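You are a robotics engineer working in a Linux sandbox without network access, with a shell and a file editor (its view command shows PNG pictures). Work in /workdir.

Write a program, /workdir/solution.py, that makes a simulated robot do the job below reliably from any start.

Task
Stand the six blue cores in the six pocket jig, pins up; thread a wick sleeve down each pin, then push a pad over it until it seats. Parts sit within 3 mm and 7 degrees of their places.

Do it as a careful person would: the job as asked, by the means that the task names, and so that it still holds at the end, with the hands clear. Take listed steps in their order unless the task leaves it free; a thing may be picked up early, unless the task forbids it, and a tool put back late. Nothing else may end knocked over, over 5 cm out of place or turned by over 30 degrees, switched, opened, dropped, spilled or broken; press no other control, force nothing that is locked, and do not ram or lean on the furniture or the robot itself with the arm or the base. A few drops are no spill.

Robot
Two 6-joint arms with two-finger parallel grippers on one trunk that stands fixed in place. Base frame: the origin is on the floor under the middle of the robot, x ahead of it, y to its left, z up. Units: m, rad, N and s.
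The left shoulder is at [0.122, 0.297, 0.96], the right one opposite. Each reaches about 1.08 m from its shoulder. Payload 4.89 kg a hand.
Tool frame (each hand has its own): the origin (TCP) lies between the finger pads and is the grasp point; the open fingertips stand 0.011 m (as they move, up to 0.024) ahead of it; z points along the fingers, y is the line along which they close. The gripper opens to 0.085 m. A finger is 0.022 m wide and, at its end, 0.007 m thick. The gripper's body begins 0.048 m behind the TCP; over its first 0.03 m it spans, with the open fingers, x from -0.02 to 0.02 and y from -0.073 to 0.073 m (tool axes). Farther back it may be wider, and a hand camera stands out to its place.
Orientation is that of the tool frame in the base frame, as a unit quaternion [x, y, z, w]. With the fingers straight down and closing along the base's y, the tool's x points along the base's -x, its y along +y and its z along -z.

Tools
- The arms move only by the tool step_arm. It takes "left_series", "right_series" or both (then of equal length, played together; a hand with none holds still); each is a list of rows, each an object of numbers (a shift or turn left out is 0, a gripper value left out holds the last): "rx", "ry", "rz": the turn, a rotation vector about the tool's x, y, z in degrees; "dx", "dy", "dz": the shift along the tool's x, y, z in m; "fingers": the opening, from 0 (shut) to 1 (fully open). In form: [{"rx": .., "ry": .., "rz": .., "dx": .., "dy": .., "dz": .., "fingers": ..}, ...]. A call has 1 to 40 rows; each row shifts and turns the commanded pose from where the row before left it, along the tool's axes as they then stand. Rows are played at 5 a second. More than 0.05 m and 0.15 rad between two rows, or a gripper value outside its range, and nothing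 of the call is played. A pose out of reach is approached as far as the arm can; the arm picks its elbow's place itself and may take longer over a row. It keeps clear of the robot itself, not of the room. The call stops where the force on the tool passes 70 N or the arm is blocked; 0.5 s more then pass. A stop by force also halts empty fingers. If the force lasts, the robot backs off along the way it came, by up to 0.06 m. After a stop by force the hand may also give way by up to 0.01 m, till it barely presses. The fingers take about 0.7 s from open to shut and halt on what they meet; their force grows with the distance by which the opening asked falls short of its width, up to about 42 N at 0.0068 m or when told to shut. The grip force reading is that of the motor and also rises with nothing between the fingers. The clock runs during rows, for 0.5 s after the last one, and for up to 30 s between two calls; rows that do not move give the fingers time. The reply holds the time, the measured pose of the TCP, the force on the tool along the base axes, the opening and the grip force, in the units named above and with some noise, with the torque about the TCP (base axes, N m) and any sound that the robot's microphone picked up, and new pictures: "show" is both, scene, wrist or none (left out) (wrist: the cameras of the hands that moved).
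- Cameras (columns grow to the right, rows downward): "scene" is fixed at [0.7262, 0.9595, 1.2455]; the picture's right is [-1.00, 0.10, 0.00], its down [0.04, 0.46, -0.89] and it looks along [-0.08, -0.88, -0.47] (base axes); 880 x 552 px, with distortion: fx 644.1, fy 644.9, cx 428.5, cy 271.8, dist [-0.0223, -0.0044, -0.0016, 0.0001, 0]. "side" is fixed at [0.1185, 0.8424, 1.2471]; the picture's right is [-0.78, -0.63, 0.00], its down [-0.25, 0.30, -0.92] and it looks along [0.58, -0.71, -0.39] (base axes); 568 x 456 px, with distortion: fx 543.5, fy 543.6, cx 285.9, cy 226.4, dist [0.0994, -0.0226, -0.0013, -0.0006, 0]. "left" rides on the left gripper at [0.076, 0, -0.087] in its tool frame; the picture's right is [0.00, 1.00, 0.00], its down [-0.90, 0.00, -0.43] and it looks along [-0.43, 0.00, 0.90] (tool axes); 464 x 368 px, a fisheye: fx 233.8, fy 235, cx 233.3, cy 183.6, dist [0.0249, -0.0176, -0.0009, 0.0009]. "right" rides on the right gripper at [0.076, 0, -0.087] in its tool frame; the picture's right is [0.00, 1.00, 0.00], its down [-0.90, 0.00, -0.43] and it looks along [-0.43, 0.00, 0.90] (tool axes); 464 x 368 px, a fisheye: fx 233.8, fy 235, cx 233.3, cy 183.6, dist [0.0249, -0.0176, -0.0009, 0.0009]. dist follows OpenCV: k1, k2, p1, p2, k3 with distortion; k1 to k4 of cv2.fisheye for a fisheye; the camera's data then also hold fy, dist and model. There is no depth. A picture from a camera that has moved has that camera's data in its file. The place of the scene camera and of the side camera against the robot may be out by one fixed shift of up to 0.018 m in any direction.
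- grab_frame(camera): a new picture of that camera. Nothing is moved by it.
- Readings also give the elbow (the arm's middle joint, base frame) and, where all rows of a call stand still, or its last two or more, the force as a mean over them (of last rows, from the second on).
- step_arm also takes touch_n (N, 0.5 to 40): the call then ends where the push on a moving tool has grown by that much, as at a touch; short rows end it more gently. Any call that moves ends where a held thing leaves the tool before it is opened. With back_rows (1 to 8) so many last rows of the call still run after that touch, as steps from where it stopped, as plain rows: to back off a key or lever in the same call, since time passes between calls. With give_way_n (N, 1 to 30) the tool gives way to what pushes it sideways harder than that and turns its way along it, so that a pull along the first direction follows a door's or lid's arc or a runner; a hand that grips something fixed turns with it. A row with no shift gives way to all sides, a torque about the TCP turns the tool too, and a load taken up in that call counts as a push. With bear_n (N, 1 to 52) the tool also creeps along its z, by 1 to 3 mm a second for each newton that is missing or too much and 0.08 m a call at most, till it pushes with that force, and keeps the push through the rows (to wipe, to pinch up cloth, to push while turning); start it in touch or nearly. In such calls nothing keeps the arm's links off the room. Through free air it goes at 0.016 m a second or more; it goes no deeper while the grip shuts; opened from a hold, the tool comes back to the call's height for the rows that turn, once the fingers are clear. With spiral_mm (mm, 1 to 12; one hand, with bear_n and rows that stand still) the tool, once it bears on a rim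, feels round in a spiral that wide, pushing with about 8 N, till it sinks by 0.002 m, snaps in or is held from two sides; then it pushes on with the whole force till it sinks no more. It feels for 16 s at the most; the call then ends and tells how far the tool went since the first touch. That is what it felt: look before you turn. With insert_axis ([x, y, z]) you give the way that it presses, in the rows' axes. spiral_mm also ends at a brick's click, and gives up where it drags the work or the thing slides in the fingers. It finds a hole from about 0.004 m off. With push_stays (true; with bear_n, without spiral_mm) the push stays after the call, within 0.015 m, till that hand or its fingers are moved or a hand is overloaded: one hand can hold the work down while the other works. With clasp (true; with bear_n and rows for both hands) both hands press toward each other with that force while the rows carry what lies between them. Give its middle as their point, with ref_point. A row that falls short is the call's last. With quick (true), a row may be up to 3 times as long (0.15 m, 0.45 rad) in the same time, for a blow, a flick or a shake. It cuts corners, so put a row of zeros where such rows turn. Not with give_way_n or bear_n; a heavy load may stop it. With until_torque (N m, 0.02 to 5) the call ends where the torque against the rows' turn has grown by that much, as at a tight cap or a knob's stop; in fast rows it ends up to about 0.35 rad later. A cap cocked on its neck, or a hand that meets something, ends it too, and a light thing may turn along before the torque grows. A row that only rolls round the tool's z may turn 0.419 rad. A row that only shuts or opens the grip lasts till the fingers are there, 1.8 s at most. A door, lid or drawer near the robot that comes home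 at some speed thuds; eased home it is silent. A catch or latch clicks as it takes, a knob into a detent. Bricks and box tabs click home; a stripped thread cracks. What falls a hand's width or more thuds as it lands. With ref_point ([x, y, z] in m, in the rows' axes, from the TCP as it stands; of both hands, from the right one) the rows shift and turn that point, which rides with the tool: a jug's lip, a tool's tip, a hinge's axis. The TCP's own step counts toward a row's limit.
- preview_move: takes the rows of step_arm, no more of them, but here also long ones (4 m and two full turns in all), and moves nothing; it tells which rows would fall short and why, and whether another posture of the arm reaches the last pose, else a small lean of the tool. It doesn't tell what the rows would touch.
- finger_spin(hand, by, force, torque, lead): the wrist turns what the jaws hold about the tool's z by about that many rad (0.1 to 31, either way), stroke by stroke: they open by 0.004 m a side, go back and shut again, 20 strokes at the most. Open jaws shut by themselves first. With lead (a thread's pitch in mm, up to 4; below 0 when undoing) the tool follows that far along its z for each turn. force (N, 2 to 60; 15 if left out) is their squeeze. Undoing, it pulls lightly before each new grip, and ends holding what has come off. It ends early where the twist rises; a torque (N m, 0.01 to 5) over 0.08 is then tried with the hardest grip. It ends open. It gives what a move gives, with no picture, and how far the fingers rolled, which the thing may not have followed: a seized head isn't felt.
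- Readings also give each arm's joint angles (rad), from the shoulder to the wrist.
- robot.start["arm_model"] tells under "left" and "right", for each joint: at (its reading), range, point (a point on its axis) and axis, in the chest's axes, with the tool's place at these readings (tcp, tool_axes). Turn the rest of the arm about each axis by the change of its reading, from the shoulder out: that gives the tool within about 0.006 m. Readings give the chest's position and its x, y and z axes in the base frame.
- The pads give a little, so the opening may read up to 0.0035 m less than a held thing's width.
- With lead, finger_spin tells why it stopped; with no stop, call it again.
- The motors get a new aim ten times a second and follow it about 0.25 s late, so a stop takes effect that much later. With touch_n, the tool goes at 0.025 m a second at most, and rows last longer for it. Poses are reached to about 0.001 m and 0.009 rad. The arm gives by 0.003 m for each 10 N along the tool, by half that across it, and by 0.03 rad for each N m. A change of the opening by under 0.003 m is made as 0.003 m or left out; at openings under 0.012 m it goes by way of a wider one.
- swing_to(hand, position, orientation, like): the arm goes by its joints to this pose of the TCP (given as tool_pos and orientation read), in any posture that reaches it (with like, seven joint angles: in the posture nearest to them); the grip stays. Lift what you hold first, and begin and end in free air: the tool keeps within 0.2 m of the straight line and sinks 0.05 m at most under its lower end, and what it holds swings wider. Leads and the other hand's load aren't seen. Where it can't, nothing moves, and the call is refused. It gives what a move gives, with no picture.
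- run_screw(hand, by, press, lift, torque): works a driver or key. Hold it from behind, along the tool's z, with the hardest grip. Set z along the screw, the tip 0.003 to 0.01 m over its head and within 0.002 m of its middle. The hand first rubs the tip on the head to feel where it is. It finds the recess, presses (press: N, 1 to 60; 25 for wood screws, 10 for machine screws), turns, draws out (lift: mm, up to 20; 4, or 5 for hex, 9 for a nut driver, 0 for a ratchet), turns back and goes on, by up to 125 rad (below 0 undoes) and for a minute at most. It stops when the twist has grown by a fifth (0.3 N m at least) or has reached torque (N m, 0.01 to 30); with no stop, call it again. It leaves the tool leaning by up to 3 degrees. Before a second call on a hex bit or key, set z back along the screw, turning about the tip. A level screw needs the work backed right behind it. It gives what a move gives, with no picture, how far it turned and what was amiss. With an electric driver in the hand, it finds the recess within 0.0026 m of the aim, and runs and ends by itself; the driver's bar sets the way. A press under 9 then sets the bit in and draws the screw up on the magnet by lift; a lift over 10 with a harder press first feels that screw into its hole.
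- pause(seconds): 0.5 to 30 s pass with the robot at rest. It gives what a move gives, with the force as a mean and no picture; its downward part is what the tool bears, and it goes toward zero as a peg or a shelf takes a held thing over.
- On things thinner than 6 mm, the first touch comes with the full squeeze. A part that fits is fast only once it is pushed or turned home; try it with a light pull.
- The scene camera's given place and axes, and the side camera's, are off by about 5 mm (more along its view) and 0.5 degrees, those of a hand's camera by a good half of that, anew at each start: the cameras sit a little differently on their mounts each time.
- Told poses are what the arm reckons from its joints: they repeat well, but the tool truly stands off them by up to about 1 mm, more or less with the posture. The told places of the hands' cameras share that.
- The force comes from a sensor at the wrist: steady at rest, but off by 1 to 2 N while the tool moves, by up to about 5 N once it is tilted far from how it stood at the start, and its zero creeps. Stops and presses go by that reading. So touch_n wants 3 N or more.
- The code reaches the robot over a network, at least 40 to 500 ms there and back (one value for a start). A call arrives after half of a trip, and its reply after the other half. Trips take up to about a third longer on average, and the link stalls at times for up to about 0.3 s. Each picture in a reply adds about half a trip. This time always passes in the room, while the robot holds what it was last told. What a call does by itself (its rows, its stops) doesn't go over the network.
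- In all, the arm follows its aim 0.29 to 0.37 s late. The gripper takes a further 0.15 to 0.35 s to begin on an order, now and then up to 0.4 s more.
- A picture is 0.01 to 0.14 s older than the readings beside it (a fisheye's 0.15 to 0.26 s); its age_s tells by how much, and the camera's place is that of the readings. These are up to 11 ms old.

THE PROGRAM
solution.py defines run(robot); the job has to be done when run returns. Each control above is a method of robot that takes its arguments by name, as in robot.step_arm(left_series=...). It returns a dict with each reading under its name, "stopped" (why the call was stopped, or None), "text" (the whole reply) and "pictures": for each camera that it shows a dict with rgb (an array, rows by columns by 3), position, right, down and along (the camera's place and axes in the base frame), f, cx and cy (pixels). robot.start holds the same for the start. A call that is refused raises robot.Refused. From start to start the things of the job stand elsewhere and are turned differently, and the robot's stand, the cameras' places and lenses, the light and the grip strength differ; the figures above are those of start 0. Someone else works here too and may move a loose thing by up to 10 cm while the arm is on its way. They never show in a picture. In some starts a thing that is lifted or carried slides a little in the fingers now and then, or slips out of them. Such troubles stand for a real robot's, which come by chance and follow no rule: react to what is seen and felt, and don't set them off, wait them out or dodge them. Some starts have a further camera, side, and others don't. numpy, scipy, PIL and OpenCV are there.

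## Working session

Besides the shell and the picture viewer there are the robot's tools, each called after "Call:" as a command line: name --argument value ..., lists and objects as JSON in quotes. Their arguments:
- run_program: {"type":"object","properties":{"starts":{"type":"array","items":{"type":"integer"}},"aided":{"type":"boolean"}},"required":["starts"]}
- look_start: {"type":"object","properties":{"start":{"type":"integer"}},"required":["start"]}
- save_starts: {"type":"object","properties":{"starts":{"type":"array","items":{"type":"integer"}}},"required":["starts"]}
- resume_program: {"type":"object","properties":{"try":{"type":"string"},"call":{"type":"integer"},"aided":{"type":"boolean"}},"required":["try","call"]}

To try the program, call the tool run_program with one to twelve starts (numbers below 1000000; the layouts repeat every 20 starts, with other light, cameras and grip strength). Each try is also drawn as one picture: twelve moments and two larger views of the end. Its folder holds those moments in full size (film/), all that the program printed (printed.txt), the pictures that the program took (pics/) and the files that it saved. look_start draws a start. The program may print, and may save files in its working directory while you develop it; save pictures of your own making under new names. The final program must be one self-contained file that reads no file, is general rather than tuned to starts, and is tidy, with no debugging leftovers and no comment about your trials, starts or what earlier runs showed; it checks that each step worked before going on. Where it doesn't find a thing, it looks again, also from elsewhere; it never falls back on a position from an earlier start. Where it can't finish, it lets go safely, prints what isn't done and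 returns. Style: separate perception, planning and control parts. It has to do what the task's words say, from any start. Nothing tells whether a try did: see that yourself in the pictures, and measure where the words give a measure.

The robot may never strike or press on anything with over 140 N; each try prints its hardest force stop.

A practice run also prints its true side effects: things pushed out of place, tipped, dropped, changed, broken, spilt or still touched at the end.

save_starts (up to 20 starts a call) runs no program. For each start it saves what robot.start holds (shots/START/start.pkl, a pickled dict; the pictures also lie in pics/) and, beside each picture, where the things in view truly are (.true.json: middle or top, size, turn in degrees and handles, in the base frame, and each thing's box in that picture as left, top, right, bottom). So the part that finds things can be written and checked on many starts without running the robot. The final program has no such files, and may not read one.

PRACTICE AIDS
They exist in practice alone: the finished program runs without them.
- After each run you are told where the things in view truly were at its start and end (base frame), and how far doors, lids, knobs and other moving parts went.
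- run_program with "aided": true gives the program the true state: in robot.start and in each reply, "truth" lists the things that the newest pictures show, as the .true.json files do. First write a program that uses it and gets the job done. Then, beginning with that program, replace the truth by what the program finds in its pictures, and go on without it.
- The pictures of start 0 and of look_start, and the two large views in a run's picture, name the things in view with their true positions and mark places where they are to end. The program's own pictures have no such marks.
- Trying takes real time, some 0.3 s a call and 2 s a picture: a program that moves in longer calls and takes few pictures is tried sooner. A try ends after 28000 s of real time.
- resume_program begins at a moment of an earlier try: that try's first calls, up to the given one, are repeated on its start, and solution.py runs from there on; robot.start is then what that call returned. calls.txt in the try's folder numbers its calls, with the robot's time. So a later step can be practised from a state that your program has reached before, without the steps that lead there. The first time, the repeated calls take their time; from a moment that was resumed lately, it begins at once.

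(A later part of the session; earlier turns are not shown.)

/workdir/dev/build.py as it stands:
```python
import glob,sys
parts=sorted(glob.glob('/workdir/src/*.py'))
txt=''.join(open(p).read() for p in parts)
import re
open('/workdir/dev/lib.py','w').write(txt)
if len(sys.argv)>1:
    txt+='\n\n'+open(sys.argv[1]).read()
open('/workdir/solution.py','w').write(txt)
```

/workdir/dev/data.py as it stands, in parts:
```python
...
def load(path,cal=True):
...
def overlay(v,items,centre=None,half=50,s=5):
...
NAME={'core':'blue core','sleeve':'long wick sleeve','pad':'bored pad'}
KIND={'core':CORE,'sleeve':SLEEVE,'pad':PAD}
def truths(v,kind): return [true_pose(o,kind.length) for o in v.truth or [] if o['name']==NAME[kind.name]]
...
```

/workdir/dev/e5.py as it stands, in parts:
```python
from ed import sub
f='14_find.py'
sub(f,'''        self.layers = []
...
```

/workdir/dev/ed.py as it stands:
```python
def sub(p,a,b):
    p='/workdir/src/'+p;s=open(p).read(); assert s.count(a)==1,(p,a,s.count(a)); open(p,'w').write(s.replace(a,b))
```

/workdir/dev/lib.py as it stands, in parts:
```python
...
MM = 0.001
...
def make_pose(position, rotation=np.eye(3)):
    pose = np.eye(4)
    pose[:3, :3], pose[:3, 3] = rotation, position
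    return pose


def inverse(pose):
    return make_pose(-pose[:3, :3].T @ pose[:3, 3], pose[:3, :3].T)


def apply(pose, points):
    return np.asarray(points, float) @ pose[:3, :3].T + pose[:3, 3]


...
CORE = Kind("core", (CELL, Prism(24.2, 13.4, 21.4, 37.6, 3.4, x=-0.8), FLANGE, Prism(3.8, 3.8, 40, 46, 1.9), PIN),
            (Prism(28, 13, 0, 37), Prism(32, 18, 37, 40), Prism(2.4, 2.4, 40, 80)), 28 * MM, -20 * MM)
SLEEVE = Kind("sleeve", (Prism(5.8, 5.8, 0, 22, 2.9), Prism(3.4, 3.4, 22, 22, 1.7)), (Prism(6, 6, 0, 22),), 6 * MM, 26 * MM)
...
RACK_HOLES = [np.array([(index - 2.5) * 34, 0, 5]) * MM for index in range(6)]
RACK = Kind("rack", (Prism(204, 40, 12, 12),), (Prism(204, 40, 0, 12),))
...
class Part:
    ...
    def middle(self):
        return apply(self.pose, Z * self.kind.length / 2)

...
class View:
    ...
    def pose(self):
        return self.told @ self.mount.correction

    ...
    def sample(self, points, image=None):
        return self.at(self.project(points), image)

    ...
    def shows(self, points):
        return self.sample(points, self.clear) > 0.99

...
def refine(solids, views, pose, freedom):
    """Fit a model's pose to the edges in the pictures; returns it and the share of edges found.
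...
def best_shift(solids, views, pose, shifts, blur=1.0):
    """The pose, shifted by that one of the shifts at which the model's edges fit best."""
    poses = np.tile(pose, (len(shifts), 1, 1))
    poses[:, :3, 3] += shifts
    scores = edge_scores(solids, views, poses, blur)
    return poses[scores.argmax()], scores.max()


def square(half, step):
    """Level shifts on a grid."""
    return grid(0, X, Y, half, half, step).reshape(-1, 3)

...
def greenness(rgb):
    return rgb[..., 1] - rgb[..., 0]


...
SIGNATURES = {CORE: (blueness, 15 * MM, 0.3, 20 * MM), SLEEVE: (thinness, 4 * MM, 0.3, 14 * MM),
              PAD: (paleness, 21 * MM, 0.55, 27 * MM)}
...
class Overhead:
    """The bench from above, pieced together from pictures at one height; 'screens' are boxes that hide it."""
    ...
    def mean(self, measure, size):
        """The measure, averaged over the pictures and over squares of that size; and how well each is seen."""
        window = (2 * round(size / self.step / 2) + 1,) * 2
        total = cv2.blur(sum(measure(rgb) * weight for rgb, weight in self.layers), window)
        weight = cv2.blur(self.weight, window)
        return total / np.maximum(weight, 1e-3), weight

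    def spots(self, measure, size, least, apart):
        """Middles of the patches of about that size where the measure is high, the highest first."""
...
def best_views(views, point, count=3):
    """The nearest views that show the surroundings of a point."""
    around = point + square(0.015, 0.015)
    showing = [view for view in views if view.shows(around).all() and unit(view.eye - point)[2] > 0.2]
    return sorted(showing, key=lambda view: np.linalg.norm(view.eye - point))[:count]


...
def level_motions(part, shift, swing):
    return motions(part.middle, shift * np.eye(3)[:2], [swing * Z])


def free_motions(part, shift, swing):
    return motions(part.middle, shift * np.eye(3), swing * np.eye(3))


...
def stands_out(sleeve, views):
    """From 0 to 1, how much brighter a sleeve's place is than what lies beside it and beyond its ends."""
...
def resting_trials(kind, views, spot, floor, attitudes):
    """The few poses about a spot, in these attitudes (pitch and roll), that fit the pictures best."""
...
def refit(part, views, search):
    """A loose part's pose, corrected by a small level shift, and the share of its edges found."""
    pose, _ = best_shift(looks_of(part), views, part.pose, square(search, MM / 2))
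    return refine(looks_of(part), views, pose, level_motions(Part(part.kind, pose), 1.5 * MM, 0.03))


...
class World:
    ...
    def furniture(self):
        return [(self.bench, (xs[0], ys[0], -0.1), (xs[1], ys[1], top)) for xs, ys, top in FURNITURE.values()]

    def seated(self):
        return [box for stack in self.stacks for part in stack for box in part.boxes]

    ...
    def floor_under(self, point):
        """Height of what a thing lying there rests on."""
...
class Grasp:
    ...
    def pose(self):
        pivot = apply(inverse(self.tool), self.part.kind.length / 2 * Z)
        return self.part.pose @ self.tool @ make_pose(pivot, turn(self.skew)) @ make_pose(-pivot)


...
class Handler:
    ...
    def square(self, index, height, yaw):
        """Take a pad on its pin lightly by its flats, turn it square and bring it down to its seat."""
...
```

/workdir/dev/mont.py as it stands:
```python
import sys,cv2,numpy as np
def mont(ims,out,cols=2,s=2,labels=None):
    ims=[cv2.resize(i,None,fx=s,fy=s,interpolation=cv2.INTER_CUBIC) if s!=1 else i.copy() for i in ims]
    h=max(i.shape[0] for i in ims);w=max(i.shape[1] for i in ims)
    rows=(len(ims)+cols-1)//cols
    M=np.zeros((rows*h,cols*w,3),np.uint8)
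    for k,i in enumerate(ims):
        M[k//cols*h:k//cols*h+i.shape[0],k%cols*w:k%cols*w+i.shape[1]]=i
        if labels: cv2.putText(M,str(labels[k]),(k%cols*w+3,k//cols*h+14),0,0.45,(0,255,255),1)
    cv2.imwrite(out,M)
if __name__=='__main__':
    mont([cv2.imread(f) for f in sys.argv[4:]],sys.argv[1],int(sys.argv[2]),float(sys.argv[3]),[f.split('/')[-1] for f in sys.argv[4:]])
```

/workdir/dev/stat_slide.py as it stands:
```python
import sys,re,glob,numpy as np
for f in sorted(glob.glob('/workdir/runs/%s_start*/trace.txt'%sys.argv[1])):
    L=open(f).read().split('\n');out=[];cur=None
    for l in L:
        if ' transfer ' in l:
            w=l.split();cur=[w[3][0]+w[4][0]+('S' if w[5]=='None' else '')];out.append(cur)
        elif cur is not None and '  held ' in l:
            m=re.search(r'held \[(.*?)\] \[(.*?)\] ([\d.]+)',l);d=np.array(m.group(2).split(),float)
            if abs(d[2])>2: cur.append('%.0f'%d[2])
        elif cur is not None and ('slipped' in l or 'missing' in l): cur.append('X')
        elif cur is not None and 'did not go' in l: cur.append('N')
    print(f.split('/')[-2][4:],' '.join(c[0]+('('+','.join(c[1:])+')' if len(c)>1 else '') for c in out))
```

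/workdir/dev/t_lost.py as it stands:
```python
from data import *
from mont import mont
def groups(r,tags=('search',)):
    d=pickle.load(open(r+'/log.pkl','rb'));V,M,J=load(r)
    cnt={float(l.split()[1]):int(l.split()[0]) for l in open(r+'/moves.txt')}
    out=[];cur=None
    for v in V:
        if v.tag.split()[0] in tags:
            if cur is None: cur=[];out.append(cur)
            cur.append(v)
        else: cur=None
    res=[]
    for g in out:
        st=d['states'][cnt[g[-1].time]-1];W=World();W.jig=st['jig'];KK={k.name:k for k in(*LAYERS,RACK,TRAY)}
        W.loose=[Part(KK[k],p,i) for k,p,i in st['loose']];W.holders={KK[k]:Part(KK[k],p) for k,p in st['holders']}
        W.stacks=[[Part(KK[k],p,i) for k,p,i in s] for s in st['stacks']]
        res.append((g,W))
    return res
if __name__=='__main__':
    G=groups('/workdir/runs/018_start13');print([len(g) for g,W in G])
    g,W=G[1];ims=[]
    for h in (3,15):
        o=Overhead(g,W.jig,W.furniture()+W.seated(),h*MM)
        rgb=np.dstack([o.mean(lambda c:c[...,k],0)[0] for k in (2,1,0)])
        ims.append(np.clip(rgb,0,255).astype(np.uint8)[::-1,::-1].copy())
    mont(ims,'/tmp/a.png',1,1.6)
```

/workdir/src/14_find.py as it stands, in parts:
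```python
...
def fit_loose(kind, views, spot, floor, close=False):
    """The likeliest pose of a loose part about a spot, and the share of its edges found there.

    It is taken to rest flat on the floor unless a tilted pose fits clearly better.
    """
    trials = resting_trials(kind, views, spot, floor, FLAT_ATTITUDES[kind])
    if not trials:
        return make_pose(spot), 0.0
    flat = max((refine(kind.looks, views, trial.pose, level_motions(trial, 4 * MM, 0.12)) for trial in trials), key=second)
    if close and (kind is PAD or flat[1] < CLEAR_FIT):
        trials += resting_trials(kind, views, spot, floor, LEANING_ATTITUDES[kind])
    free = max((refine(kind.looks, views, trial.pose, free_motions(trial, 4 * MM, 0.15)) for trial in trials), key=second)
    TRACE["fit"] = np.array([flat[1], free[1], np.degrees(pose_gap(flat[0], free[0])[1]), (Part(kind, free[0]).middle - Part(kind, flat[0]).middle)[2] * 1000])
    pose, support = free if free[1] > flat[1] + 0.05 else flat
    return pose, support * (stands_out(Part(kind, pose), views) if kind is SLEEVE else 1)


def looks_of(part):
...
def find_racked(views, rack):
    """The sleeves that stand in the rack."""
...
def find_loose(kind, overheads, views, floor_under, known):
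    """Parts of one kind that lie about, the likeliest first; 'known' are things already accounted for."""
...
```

```bash
cd /workdir/dev; cat > t_show.py <<'E'
from t_lost import *
def show(r,point,tmin=0,n=3,half=45,s=4,tmax=1e9):
    V,M,J=load(r);point=np.array(point)
    c=[v for v in V if tmax>v.time>tmin and v.tag.split()[0] in('search','inspect') and v.shows(point+square(0.01,0.01)).all()]
    c=sorted(c,key=lambda v:np.linalg.norm(v.eye-point));out=[]
    for v in c:
        if all(np.linalg.norm(v.eye-w.eye)>0.04 for w in out): out.append(v)
    T=[o for v in out[:n] for o in v.truth or [] if 'centre' in o and np.linalg.norm(o['centre']-point)<0.004][:1]
    print(r[-12:],[{k:o[k] for k in('name','centre','yaw','tilt')} for o in T])
    return [overlay(v,[],point,half,s) for v in out[:n]]
if __name__=='__main__':
    R='/workdir/runs/019_start'
    ims=show(R+'2',[0.656,0.325,0.78],450)+show(R+'7',[0.754,0.361,0.773],200)+show(R+'10',[0.872,0.345,0.773],300)+show(R+'12',[0.761,0.289,0.775],900)
    mont(ims,'/tmp/a.png',3,1)
    ims=show(R+'2',[0.704,0.089,0.766],1100,3,30,6)+show(R+'10',[0.726,0.095,0.771],700,3,30,6)+show(R+'15',[0.724,0.204,0.771],700,3,30,6)+show(R+'12',[0.653,0.139,0.771],1700,3,30,6)
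    mont(ims,'/tmp/b.png',3,1)
E
python3 t_show.py
```

```text
s/019_start2 [{'name': 'blue core', 'centre': [0.656, 0.325, 0.78], 'yaw': 136.0, 'tilt': 87}]
s/019_start7 [{'name': 'blue core', 'centre': [0.754, 0.361, 0.773], 'yaw': 103.0, 'tilt': 86}]
/019_start10 [{'name': 'blue core', 'centre': [0.872, 0.345, 0.773], 'yaw': -96.0, 'tilt': 86}]
/019_start12 [{'name': 'blue core', 'centre': [0.761, 0.289, 0.775], 'yaw': -86.0, 'tilt': 89}]
s/019_start2 [{'name': 'long wick sleeve', 'centre': [0.704, 0.089, 0.766], 'yaw': -159.0, 'tilt': 109}]
/019_start10 [{'name': 'long wick sleeve', 'centre': [0.726, 0.095, 0.771], 'yaw': -89.0, 'tilt': 0}]
/019_start15 [{'name': 'long wick sleeve', 'centre': [0.724, 0.204, 0.771], 'yaw': -67.0, 'tilt': 0}]
/019_start12 [{'name': 'long wick sleeve', 'centre': [0.653, 0.139, 0.771], 'yaw': -76.0, 'tilt': 0}]
```

View /tmp/a.png

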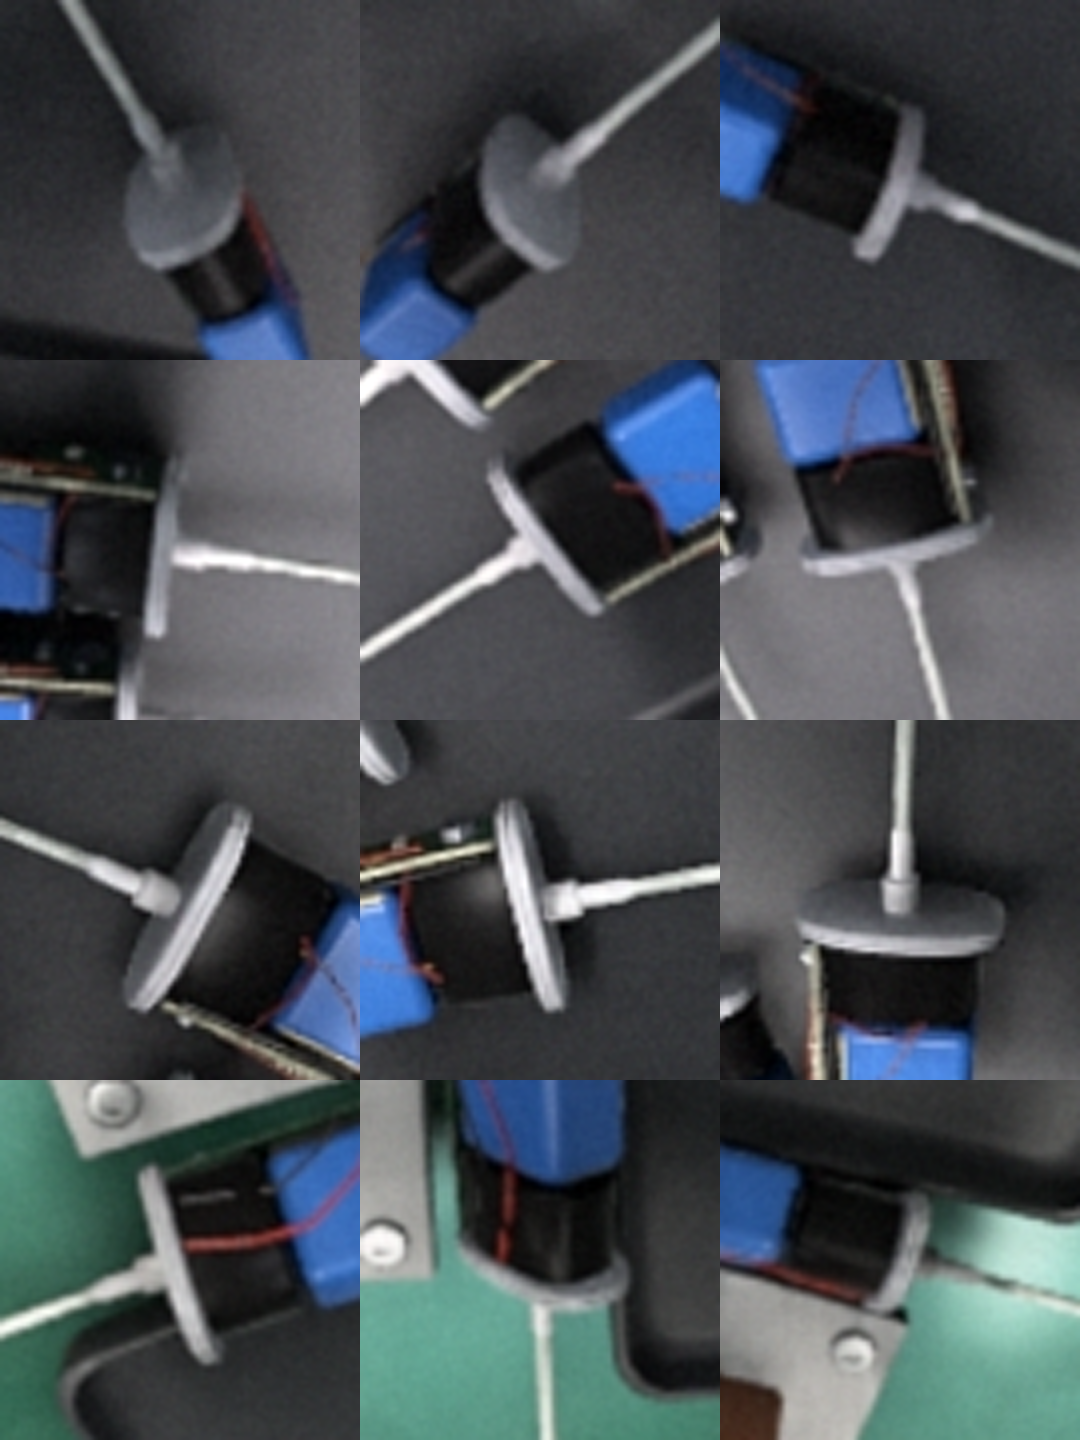

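View /tmp/b.png

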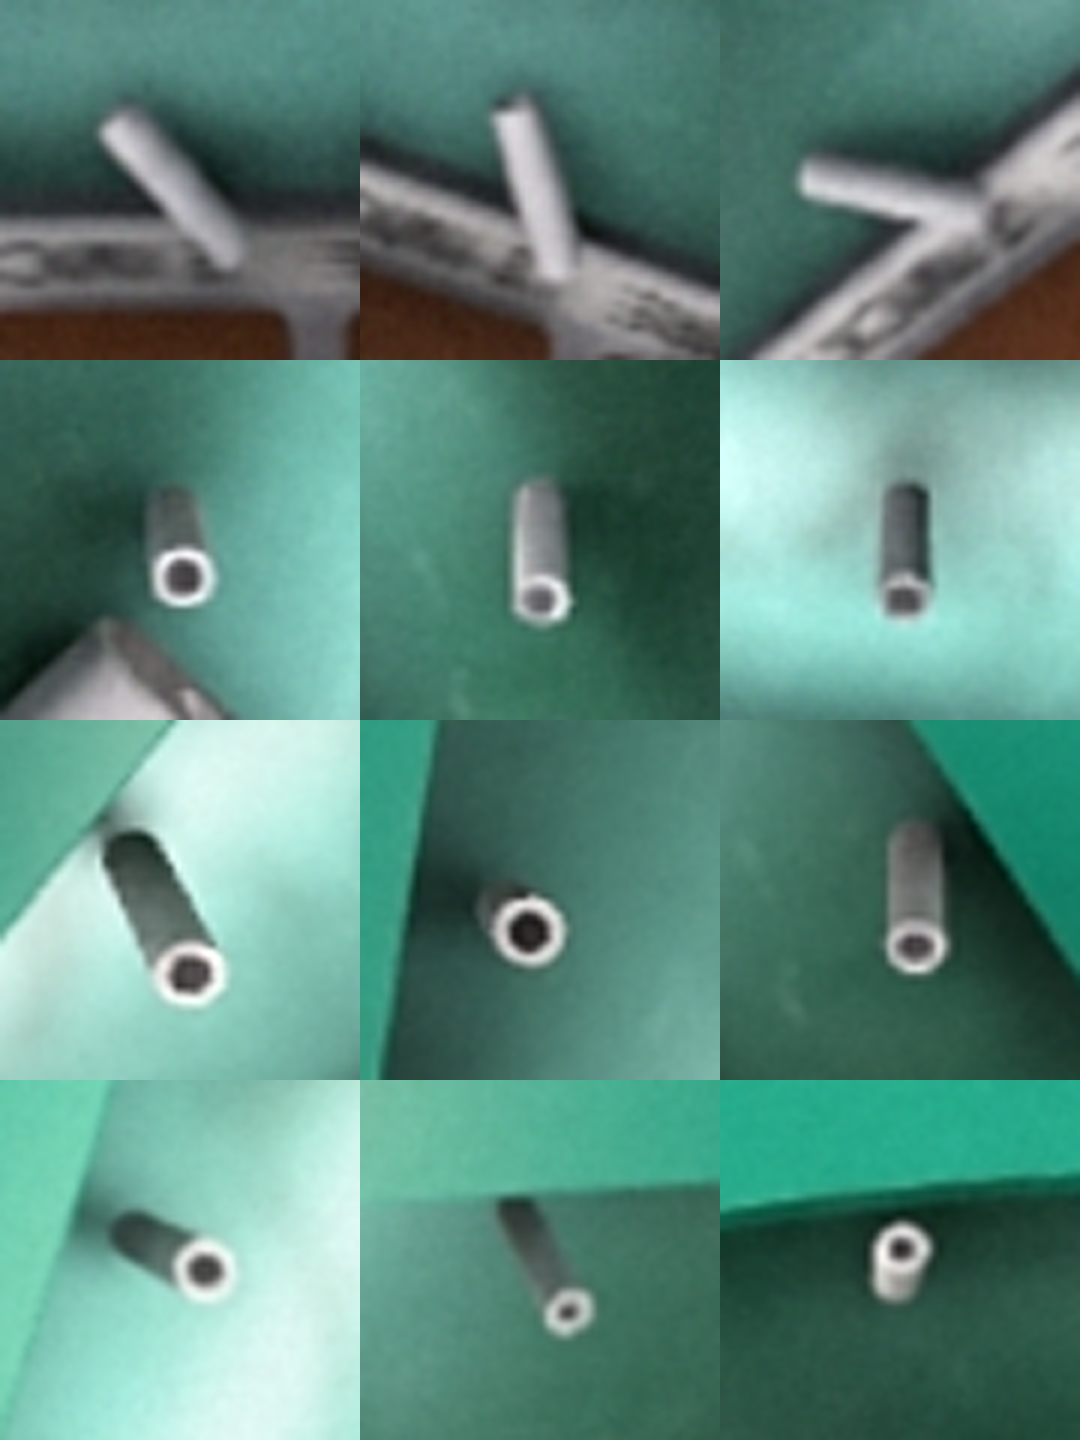

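```bash
cd /workdir/dev; cat > t_stand.py <<'E'
from t_lost import *
def ring(sleeve,views):
    a=np.linspace(0,2*np.pi,8,endpoint=False)
    pts=apply(sleeve.pose,np.column_stack([2.3*MM*np.cos(a),2.3*MM*np.sin(a),np.full(8,22*MM)]))
    c=np.array([v.sample(pts) for v in views]);ax=np.array([v.sample(apply(sleeve.pose,np.outer(np.linspace(10,20,6)*MM,Z))) for v in views])
    t=lambda c:np.median(greenness(c)/np.maximum(c[...,1],1))
    return t(c),np.median(c[...,0]),t(ax)
rows=[]
for r in ('019_start10','019_start12','019_start15','019_start2','018_start13'):
    G=groups('/workdir/runs/'+r)
    for n,(g,W) in enumerate(G):
        T={tuple(P[:3,3].round(3)):P for v in g for P in truths(v,SLEEVE)}
        free=[P for P in T.values() if Part(SLEEVE,P).middle[2]<0.7735]
        if not free or n%2: continue
        out=[]
        O=[Overhead(g,W.jig,W.furniture()+W.seated(),h*MM) for h in (4,14,22)]
        for P in free:
            p=Part(SLEEVE,P);near=best_views(g,p.middle)
            if not near: continue
            sh=[]
            for o in O:
                share,weight=o.mean(thinness,4*MM);share=cv2.GaussianBlur(share*np.minimum(weight/0.5,1),(0,0),4/1.5/3)
                sh.append(share[np.linalg.norm((o.points-p.middle)[...,:2],axis=-1)<0.008].max())
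            P2,s=refine(SLEEVE.looks,near,best_shift(SLEEVE.looks,near,P,square(2*MM,MM/2))[0],level_motions(p,2*MM,0.05))
            print(r,n,len(g),'up' if p.upright else 'ly',np.round(sh,2),'sup %.2f'%s,np.round(ring(Part(SLEEVE,P2),near),2),'%.2f'%stands_out(Part(SLEEVE,P2),near))
        for h in RACK_HOLES:
            p=Part(SLEEVE,W.holders[RACK].pose@make_pose(h));near=best_views(g,p.middle)
            if near:
                p.pose,s=refit(p,near,4*MM);true=any(np.linalg.norm(Part(SLEEVE,P).middle-p.middle)<0.005 for P in T.values())
                rows.append([true,s,*ring(p,near)])
rows=np.array(rows)
for k in (0,1): print(k,(rows[:,0]==k).sum(),'\n',np.percentile(rows[rows[:,0]==k][:,1:],[0,2,10,50,90,100],axis=0))
E
python3 t_stand.py
```

```text
019_start10 8 9 up [0.54 0.7  0.8 ] sup 0.48 [  0.06 203.48   0.02] 0.00
019_start10 10 6 up [0.63 0.71 0.76] sup 0.60 [  0.12 175.59   0.18] 0.00
019_start10 12 6 up [0.45 0.65 0.73] sup 0.51 [  0.11 162.44   0.03] 1.00
019_start10 14 6 up [0.46 0.47 0.64] sup 0.66 [  0.13 130.26   0.09] 0.05
019_start12 16 9 up [0.68 0.83 0.8 ] sup 0.50 [  0.02 147.3   -0.  ] 1.00
019_start12 18 9 up [0.48 0.71 0.71] sup 0.46 [  0.1  149.01   0.04] 1.00
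019_start12 20 9 up [0.61 0.72 0.81] sup 0.47 [  0.13 148.06   0.04] 1.00
019_start12 22 9 up [0.7  0.82 0.83] sup 0.58 [  0.08 161.93   0.02] 0.92
019_start12 24 9 up [0.47 0.7  0.71] sup 0.47 [  0.11 136.26   0.04] 0.86
019_start12 26 9 up [0.64 0.81 0.74] sup 0.48 [  0.21 102.83   0.04] 1.00
019_start12 28 9 up [0.68 0.8  0.82] sup 0.60 [  0.09 151.84   0.03] 0.92
019_start12 30 9 up [0.47 0.75 0.75] sup 0.51 [  0.09 162.88   0.03] 1.00
019_start15 2 9 up [0.6  0.72 0.76] sup 0.65 [  0.01 167.7   -0.03] 1.00
019_start15 2 9 up [0.43 0.68 0.74] sup 0.56 [  0.01 180.17  -0.03] 0.64
019_start15 4 6 up [0.55 0.51 0.7 ] sup 0.70 [  0.06 167.34   0.07] 0.04
019_start15 4 6 up [0.5  0.67 0.76] sup 0.58 [  0.05 165.82   0.02] 0.80
019_start15 6 6 up [0.42 0.61 0.74] sup 0.49 [  0.06 144.15   0.02] 1.00
019_start15 6 6 up [0.4  0.63 0.74] sup 0.51 [  0.06 144.05   0.  ] 0.58
019_start15 8 12 up [0.38 0.57 0.72] sup 0.53 [  0.05 153.5    0.02] 0.75
019_start15 8 12 up [0.36 0.63 0.76] sup 0.46 [  0.07 158.14  -0.01] 0.50
019_start15 10 12 up [0.39 0.61 0.75] sup 0.52 [  0.06 167.18   0.02] 0.01
019_start15 10 12 up [0.35 0.66 0.78] sup 0.44 [  0.06 162.3   -0.01] 0.65
019_start15 12 6 up [0.54 0.59 0.78] sup 0.73 [  0.05 167.08   0.04] 0.19
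019_start15 12 6 up [0.66 0.84 0.8 ] sup 0.46 [  0.04 167.16  -0.01] 0.31
019_start2 8 9 ly [0.93 0.74 0.47] sup 0.15 [ 0.43 59.31  0.06] 0.00
019_start2 10 15 ly [0.91 0.9  0.9 ] sup 0.11 [ 0.44 45.95  0.13] 0.00
019_start2 12 15 ly [0.89 0.67 0.49] sup 0.12 [ 0.44 47.77  0.05] 0.00
019_start2 14 9 ly [0.87 0.57 0.33] sup 0.13 [ 0.42 49.39  0.23] 0.00
019_start2 16 9 ly [0.88 0.57 0.3 ] sup 0.11 [ 0.42 47.4   0.2 ] 0.00
0 126 
 [[ 0.19  0.65  5.14  0.66]
 [ 0.2   0.67 13.08  0.68]
 [ 0.24  0.71 26.54  0.72]
 [ 0.34  0.77 37.12  0.8 ]
 [ 0.42  0.83 47.9   0.88]
 [ 0.48  0.94 67.45  1.  ]]
1 12 
 [[  0.35   0.05 129.56   0.05]
 [  0.38   0.06 133.04   0.05]
 [  0.49   0.1  145.62   0.05]
 [  0.55   0.17 164.58   0.07]
 [  0.59   0.23 196.51   0.1 ]
 [  0.59   0.25 198.7    0.15]]
```

```bash
cd /workdir/dev; cat > e6.py <<'E'
from ed import sub
f='14_find.py'
sub(f,'''    pose, support = free if free[1] > flat[1] + 0.05 else flat
    return pose, support * (stands_out(Part(kind, pose), views) if kind is SLEEVE else 1)
''','''    pose, support = free if free[1] > flat[1] + 0.05 else flat
    part = Part(kind, pose)
    return pose, support * (stands_out(part, views) if kind is SLEEVE and not part.upright else 1)
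''')
E
python3 e6.py; python3 build.py exp_job.py; cat > t_lost5.py <<'E'
from t_lost import *
import time
kind=KIND[sys.argv[1]]
for r in sys.argv[2:]:
    r,a,b=r.split(':')
    G=groups('/workdir/runs/'+r)
    for n,(g,W) in list(enumerate(G))[int(a):int(b)]:
        T={tuple(o['centre']):o for v in g for o in v.truth or [] if o['name']==NAME[kind.name] and o['centre'][2]<0.8}
        t0=time.time()
        O=[Overhead(g,W.jig,W.furniture()+W.seated(),h*MM) for h in ((14,4) if kind is SLEEVE else (14,))]
        rk=find_racked(g,W.holders[RACK]) if kind is SLEEVE else []
        known=[p for p in W.loose if p.kind is not kind]+rk
        F=find_loose(kind,O,g,W.floor_under,known)
        def d(p):
            c=min(T,key=lambda c:np.linalg.norm(p.middle-c)) if T else np.zeros(3)
            near=best_views(g,p.middle);s=refit(p,near,MM)[1] if near else 0
            return ('T%s'%((p.middle-c)*1000).round() if np.linalg.norm(p.middle-c)<0.015 else 'F%s'%(apply(inverse(W.bench),p.middle)*1000).round())+'%s%.2f'%('u' if p.upright else 'l',s)
        print(r,n,len(g),'true',len(T),'racked',len(rk),*map(d,F),'%.1fs'%(time.time()-t0),flush=True)
E
python3 t_lost5.py sleeve 019_start10:8:12 019_start15:2:8 > /tmp/o1 & python3 t_lost5.py sleeve 019_start12:16:20 019_start2:8:14 > /tmp/o2; wait; cat /tmp/o1 /tmp/o2 | cut -c1-250
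```

```text
019_start10 8 9 true 6 racked 5 T[-0. -0.  1.]u0.57 F[243. -88.   7.]l0.46 T[-3.  6. -1.]l0.31 2.9s
019_start10 9 9 true 2 racked 1 F[252. -89.   7.]l0.68 F[250. -75.   7.]l0.57 F[298. -76.   7.]l0.69 T[0. 1. 0.]u0.54 3.1s
019_start10 10 6 true 2 racked 1 T[1. 0. 0.]u0.73 F[289. -75.   7.]l0.48 1.7s
019_start10 11 6 true 2 racked 1 T[ 0. -1.  0.]u0.65 F[243. -89.   7.]l0.47 1.8s
019_start15 2 9 true 3 racked 1 T[-1. -1. -0.]u0.59 T[-1. -1. -0.]u0.56 2.5s
019_start15 3 6 true 2 racked 0 T[-1. -0.  0.]u0.54 T[-1. -1. -0.]u0.43 1.9s
019_start15 4 6 true 2 racked 0 T[-2. -2. -0.]u0.72 T[-2. -1. -0.]u0.52 1.9s
019_start15 5 6 true 2 racked 0 T[-2. -2. -0.]u0.72 T[-2. -1. -0.]u0.47 1.7s
019_start15 6 6 true 2 racked 0 T[-1. -0. -0.]u0.52 T[-1. -1. -0.]u0.46 1.9s
019_start15 7 6 true 2 racked 0 T[-2. -1. -0.]u0.72 T[-1. -0. -0.]u0.53 1.9s
019_start12 16 9 true 2 racked 1 T[-0. -1.  0.]u0.45 F[188. -37.   4.]l0.35 2.1s
019_start12 17 9 true 1 racked 0 T[ 1.  2. -1.]u0.47 3.0s
019_start12 18 9 true 1 racked 0 T[1. 0. 0.]u0.41 2.1s
019_start12 19 9 true 1 racked 0 T[ 1. -0.  0.]u0.58 3.0s
019_start2 8 9 true 3 racked 2 T[-0.  0. -0.]l0.67 T[ 0. -6. -1.]l0.35 2.5s
019_start2 9 9 true 1 racked 0 T[-0. -0.  1.]l0.56 2.1s
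019_start2 10 15 true 1 racked 0 T[ 0. -1. -3.]l0.52 3.1s
019_start2 11 15 true 1 racked 0 T[ 0. -1.  1.]l0.64 3.5s
019_start2 12 15 true 1 racked 0 T[-0. -1. -3.]l0.56 3.7s
019_start2 13 15 true 1 racked 0 T[-0. -1. -3.]l0.57 3.0s
```

```bash
cd /workdir/dev; cat > t_core.py <<'E'
from t_lost import *
import time
def close_views(r,point,tmin,k=0):
    V,M,J=load(r);point=np.array(point)
    I=[v for v in V if v.tag=='inspect core' and v.time>tmin]
    S=[I[i:i+3] for i in range(0,len(I)-2,3) if all(v.shows(point+square(0.01,0.01)).all() and np.linalg.norm(v.eye-point)<0.22 for v in I[i:i+3])]
    return S
R='/workdir/runs/019_start'
if __name__=='__main__':
  ims=[]
  for s,pt,t,floor in(('2',[0.656,0.325,0.78],450,0.764),('12',[0.761,0.289,0.775],900,0.76)):
    S=close_views(R+s,pt,t);print(len(S))
    v=S[0]
    G=[(g,W) for g,W in groups(R+s) if g[0].time>t];g,W=G[0]
    o=Overhead(g,W.jig,W.furniture()+W.seated(),14*MM);spots=list(o.spots(*SIGNATURES[CORE]));print([(x*1000).round() for x in spots])
    spot=min(spots,key=lambda x:np.linalg.norm(x-pt));floor=W.floor_under(spot);print(floor)
    for views in (best_views(g,spot),v):
      for att in ([(86,0),(86,180)],[(87,90),(87,-90)],[(p,r) for p in (75,88,100) for r in range(0,360,30)]):
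        t0=time.time();tr=resting_trials(CORE,views,spot,floor,att)
        P,sup=max((refine(CORE.looks,views,t.pose,free_motions(t,4*MM,0.15)) for t in tr),key=second)
        print(len(att),'%.2f'%sup,(Part(CORE,P).middle-pt)*1000,'pitch %.0f roll %.0f'%(np.degrees(np.arccos(P[2,2])),np.degrees(np.arctan2(P[2,0],P[2,1]))),'%.1fs'%(time.time()-t0))
    ims+=[overlay(w,[(CORE.looks,P)],Part(CORE,P).middle,70,3) for w in v]
  mont(ims,'/tmp/a.png',3,1)
E
python3 t_core.py
```

```text
14
[array([676., 307., 774.])]
0.7644031291027561
2 0.29 [ 0.88 -0.66 -1.13] pitch 84 roll 4 0.8s
2 0.48 [-0.24 -0.06 -0.02] pitch 84 roll -91 0.7s
36 0.48 [-0.23 -0.07 -0.14] pitch 84 roll -91 10.7s
2 0.23 [ 0.76  0.13 -3.53] pitch 84 roll -9 1.0s
2 0.44 [-0.03 -0.5   0.24] pitch 85 roll -92 0.9s
36 0.44 [-0.03 -0.5   0.24] pitch 85 roll -92 13.0s
23
[array([735., 288., 774.])]
0.7604331153685395
2 0.37 [ 2.07  2.19 -3.13] pitch 84 roll 8 0.8s
2 0.42 [ 1.23  0.68 -0.6 ] pitch 88 roll -106 0.7s
36 0.47 [ 1.04 -0.33 -0.74] pitch 88 roll -137 11.6s
2 0.33 [ 1.6  -0.54 -4.88] pitch 86 roll -172 1.1s
2 0.35 [ 1.45  0.52 -0.71] pitch 87 roll -103 0.9s
36 0.39 [ 1.47  1.13 -0.78] pitch 89 roll 52 14.3s
```

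View /tmp/a.png

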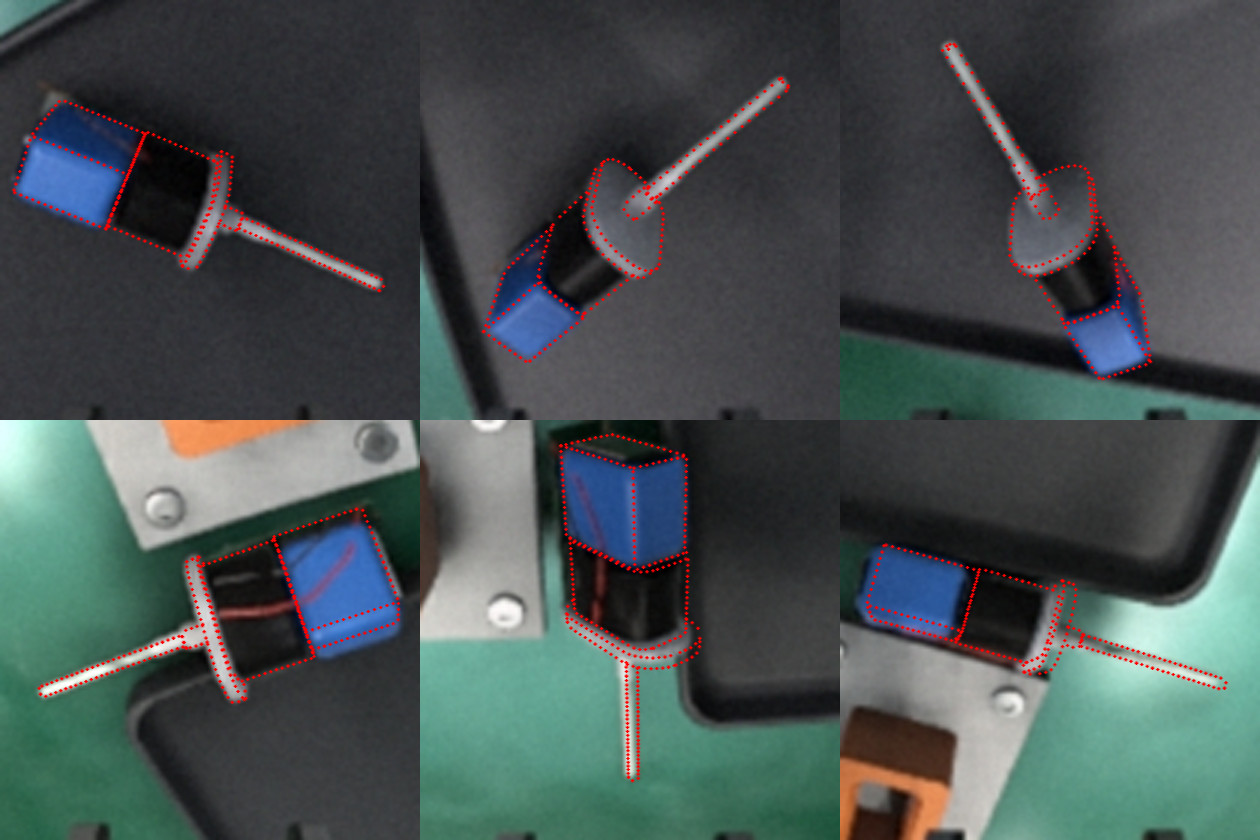

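```bash
cd /workdir; grep -B22 "does not sit right" runs/019_start10/trace.txt | cut -c1-150; echo; grep -B3 "seems to have moved" runs/019_start12/trace.txt | cut -c1-150; grep -B24 "did not go" runs/019_start12/trace.txt | grep -v " jig " | cut -c1-150;  grep -A2 "INJECT" runs/019_start5/trace.txt | grep held | cut -c1-150; grep "transfer sleeve" runs/019_start5/trace.txt | cut -c1-150; cd dev; python3 stat_slide.py 019
```

```text
1679.0 #495   yaw 0.88 T:[1.  0.  0.6] yaw -90/90 tilt 180/0
1687.1 #498   press 0.49 [-0.3, 1.6, 2.7] 8.0
1691.6 #500   seated pad 3 0.49 [-0.29  0.11  0.58] T:[0.4 0.3 0.3] yaw -92/89 tilt 180/0
1693.6 #501   pad top 0.5
1693.6 #501   yaw 3.99 T:[0.4 0.3 0.3] yaw -92/89 tilt 180/0
1702.3 #504   square -0.45 0.0 16.8
1710.9 #508   seated pad 3 0.5 [-0.45 -0.36  0.71] T:[0.6 0.8 0.2] yaw -90/93 tilt 180/0
1712.8 #509   pad top 0.43
1712.8 #509   yaw 5.42 T:[0.6 0.8 0.2] yaw -90/93 tilt 180/0
1721.2 #512   square 0.03 0.0 17.2
1730.5 #516   seated pad 3 0.55 [-0.65 -0.05  0.76] T:[0.8 0.5 0.1] yaw -90/90 tilt 180/0
1732.5 #517   pad top 0.45
1732.5 #517   yaw 3.38 T:[0.8 0.5 0.1] yaw -90/90 tilt 180/0
1740.6 #520   square 0.78 0.0 17.2
1749.0 #524   seated pad 3 0.52 [-0.44  0.06  0.44] T:[0.6 0.4 0.5] yaw -90/91 tilt 180/0
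1750.9 #525   pad top 0.5
1750.9 #525   yaw 3.81 T:[0.6 0.4 0.5] yaw -90/91 tilt 180/0
1758.9 #528   square -0.4 0.0 16.8
1767.4 #532   seated pad 3 0.56 [-0.47 -0.11  0.83] T:[0.6 0.5 0.1] yaw -90/90 tilt 180/0
1769.3 #533   pad top 0.55
1769.3 #533   yaw 3.48 T:[0.6 0.5 0.1] yaw -90/90 tilt 180/0
1777.5 #536   square -0.19 0.0 17.2
1780.8 #539 SETBACK the pad in pocket 4 does not sit right

280.8 #71   inspect core True 3 0.41 T:[ 1.1  0.  -0.5] yaw -91/-91 tilt 86/86 [  0.41   0.41 172.42  -1.09]
280.8 #71 transfer core left 2 [278.82  13.53  13.08] tool z [ 0.66 -0.02 -0.75] x [ 0.75 -0.02  0.66] 28.0 38.0 [0. 0. 0.]
291.3 #72   confirm 0.63 [ 2.37  1.69 -0.18] T:[-1.3 -1.3 -0.3] yaw -91/-91 tilt 86/86
291.3 #72 SETBACK a core seems to have moved
304.8 #75   inspect core True 3 0.42 T:[ 1.4  0.  -0.5] yaw -91/-91 tilt 86/86 [0.42 0.43 4.89 0.29]
304.8 #75 transfer core left 2 [278.84  13.86  13.08] tool z [ 0.66 -0.01 -0.75] x [ 0.75 -0.02  0.66] 28.0 38.0 [0. 0. 0.]
314.9 #76   confirm 0.69 [ 2.36  1.84 -0.17] T:[-1.  -1.5 -0.3] yaw -91/-91 tilt 86/86
314.9 #76 SETBACK a core seems to have moved
483.4 #118   inspect core True 3 0.43 T:[ 0.8  1.3 -2.4] yaw -82/-82 tilt 86/86 [0.38 0.43 6.86 1.9 ]
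483.4 #118 transfer core left 3 [222.49   8.34  14.98] tool z [ 0.66  0.01 -0.75] x [-0.74 -0.18 -0.65] 28.0 35.0 [0. 0. 0.]
495.0 #119   confirm 0.44 [-0.6  -0.46 -0.98] T:[ 1.4  1.5 -1.4] yaw -82/-82 tilt 86/86
499.4 #120   down [ 0.09 -0.58  0.38]
509.9 #123   held [0.35 0.37 1.64 0.  ] [ 0.36 -0.41  0.35] 27.6 T:[ 0.6 -1.  -1.9] yaw 83/90 tilt 1/0
513.1 #124   insert [ 0.13 -0.66  7.91] [0.6, 0.3, 0.6] 27.6
515.7 #125   held [0.36 0.36 0.49 0.  ] [ 0.09 -0.07  0.15] 27.6 T:[ 0.5 -0.1 -2.3] yaw 84/90 tilt 1/0
518.8 #126   insert [-0.32 -0.37  7.86] [-0.3, 0.2, 0.1] 27.6
521.4 #127   held [0.36 0.38 0.17 0.  ] [0.01 0.   0.09] 27.6 T:[ 0.5 -0.1 -2.1] yaw 84/90 tilt 1/0
524.6 #128   insert [-0.24 -0.58  5.91] [0.4, 0.4, 0.2] 27.6
527.2 #129   held [0.36 0.37 0.09 0.  ] [-0.05  0.    0.05] 27.6 T:[ 0.7 -0.2 -1.5] yaw 84/90 tilt 1/0
530.4 #130   insert [0.26 0.27 7.82] [0.9, 0.1, -0.2] 27.6
533.0 #131   held [0.38 0.38 0.06 0.  ] [-0.06  0.    0.05] 27.6 T:[ 0.2 -0.5 -1.5] yaw 84/90 tilt 1/0
536.1 #132   insert [-0.91 -0.56  6.78] [-0.8, -0.3, 0.1] 27.6
538.7 #133   held [0.39 0.38 0.14 0.  ] [-0.03  0.02  0.04] 27.6 T:[ 0.3 -0.3 -1.5] yaw 84/90 tilt 1/0
541.9 #134   insert [-1.29  0.05  6.05] [0.2, 0.7, 0.6] 27.6
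549.7 #135   held [ 0.37  0.37 -1.15  0.  ] [-0.5  -0.16 -0.23] 27.6 T:[ 1.4  0.9 -1. ] yaw -82/-83 tilt 85/86
554.1 #136   laid -0.14
557.3 #138 SETBACK a core did not go into pocket 4
968.8 #304   held [  0.06   0.13  -4.61 -14.  ] [-2.25 -0.04 -1.68] 30.4 T:[-156.4 -337.9 -104.6] yaw -87/90 tilt 90/0
487.9 #145 transfer sleeve left 0 [62.6 98.2 16. ] tool z [ 0.  0. -1.] x [-1. -0.  0.] 6.0 16.0 [0. 0. 0.]
513.6 #154 transfer sleeve left 1 [ 29.44 104.84  16.  ] tool z [ 0.  0. -1.] x [-1. -0.  0.] 6.0 16.0 [0. 0. 0.]
595.7 #181 transfer sleeve left 5 [ -3.94 111.7   16.  ] tool z [ 0.  0. -1.] x [-1. -0.  0.] 6.0 16.0 [0. 0. 0.]
630.7 #193 transfer sleeve left 4 [-5.48 48.09 11.  ] tool z [ 0.  0. -1.] x [-1.  0.  0.] 6.0 16.0 [0. 0. 0.]
653.3 #202 transfer sleeve left 3 [-37.46 117.37  16.  ] tool z [ 0.  0. -1.] x [-1.  0.  0.] 6.0 16.0 [0. 0. 0.]
694.8 #215 transfer sleeve right 2 [-70.73 124.37  16.  ] tool z [ 0.  0. -1.] x [-1. -0.  0.] 6.0 16.0 [0. 0. 0.]
780.7 #241 transfer sleeve right 2 [-70.85 124.51  16.  ] tool z [ 0.  0. -1.] x [-1. -0.  0.] 6.0 16.0 [0. 0. 0.]
804.9 #250 transfer sleeve right 1 [-103.76  130.45   16.  ] tool z [ 0.  0. -1.] x [-1.  0.  0.] 6.0 16.0 [0. 0. 0.]
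start10 plS cl cl cl(X) cl cl(2) sl(X) sl sl sl sr pl(4,11,X) pl(4) pl pr pr
start12 plS cl cl cl cl cl cl(X) cl(N) cl clS cr sl sl sl sl(X) sl sl(X) sl pr pr pr pr(14,X) pr pr
start15 cl cl cl(X) cl cl cl clS cl sl sl(14) sl(X) sl sl(X) sl pl pl pr pr(4,6)
start2 plS(3) cl cl cl cl cr cl(X) sl sr(X) sr sr sr(X) sr sr pl pl pl(4) pl pr
start5 cl cl(X) cl cl cl cl clS cl sl sl(X) sl sl sl sr(X) sr sr pl pr(X) pr pr(2) pr pr prS pr
start7 cl cl(X) cl cl cl sl sl sl sl(X) sl(X) sr pl pl(3) pr(X) pr pr
```

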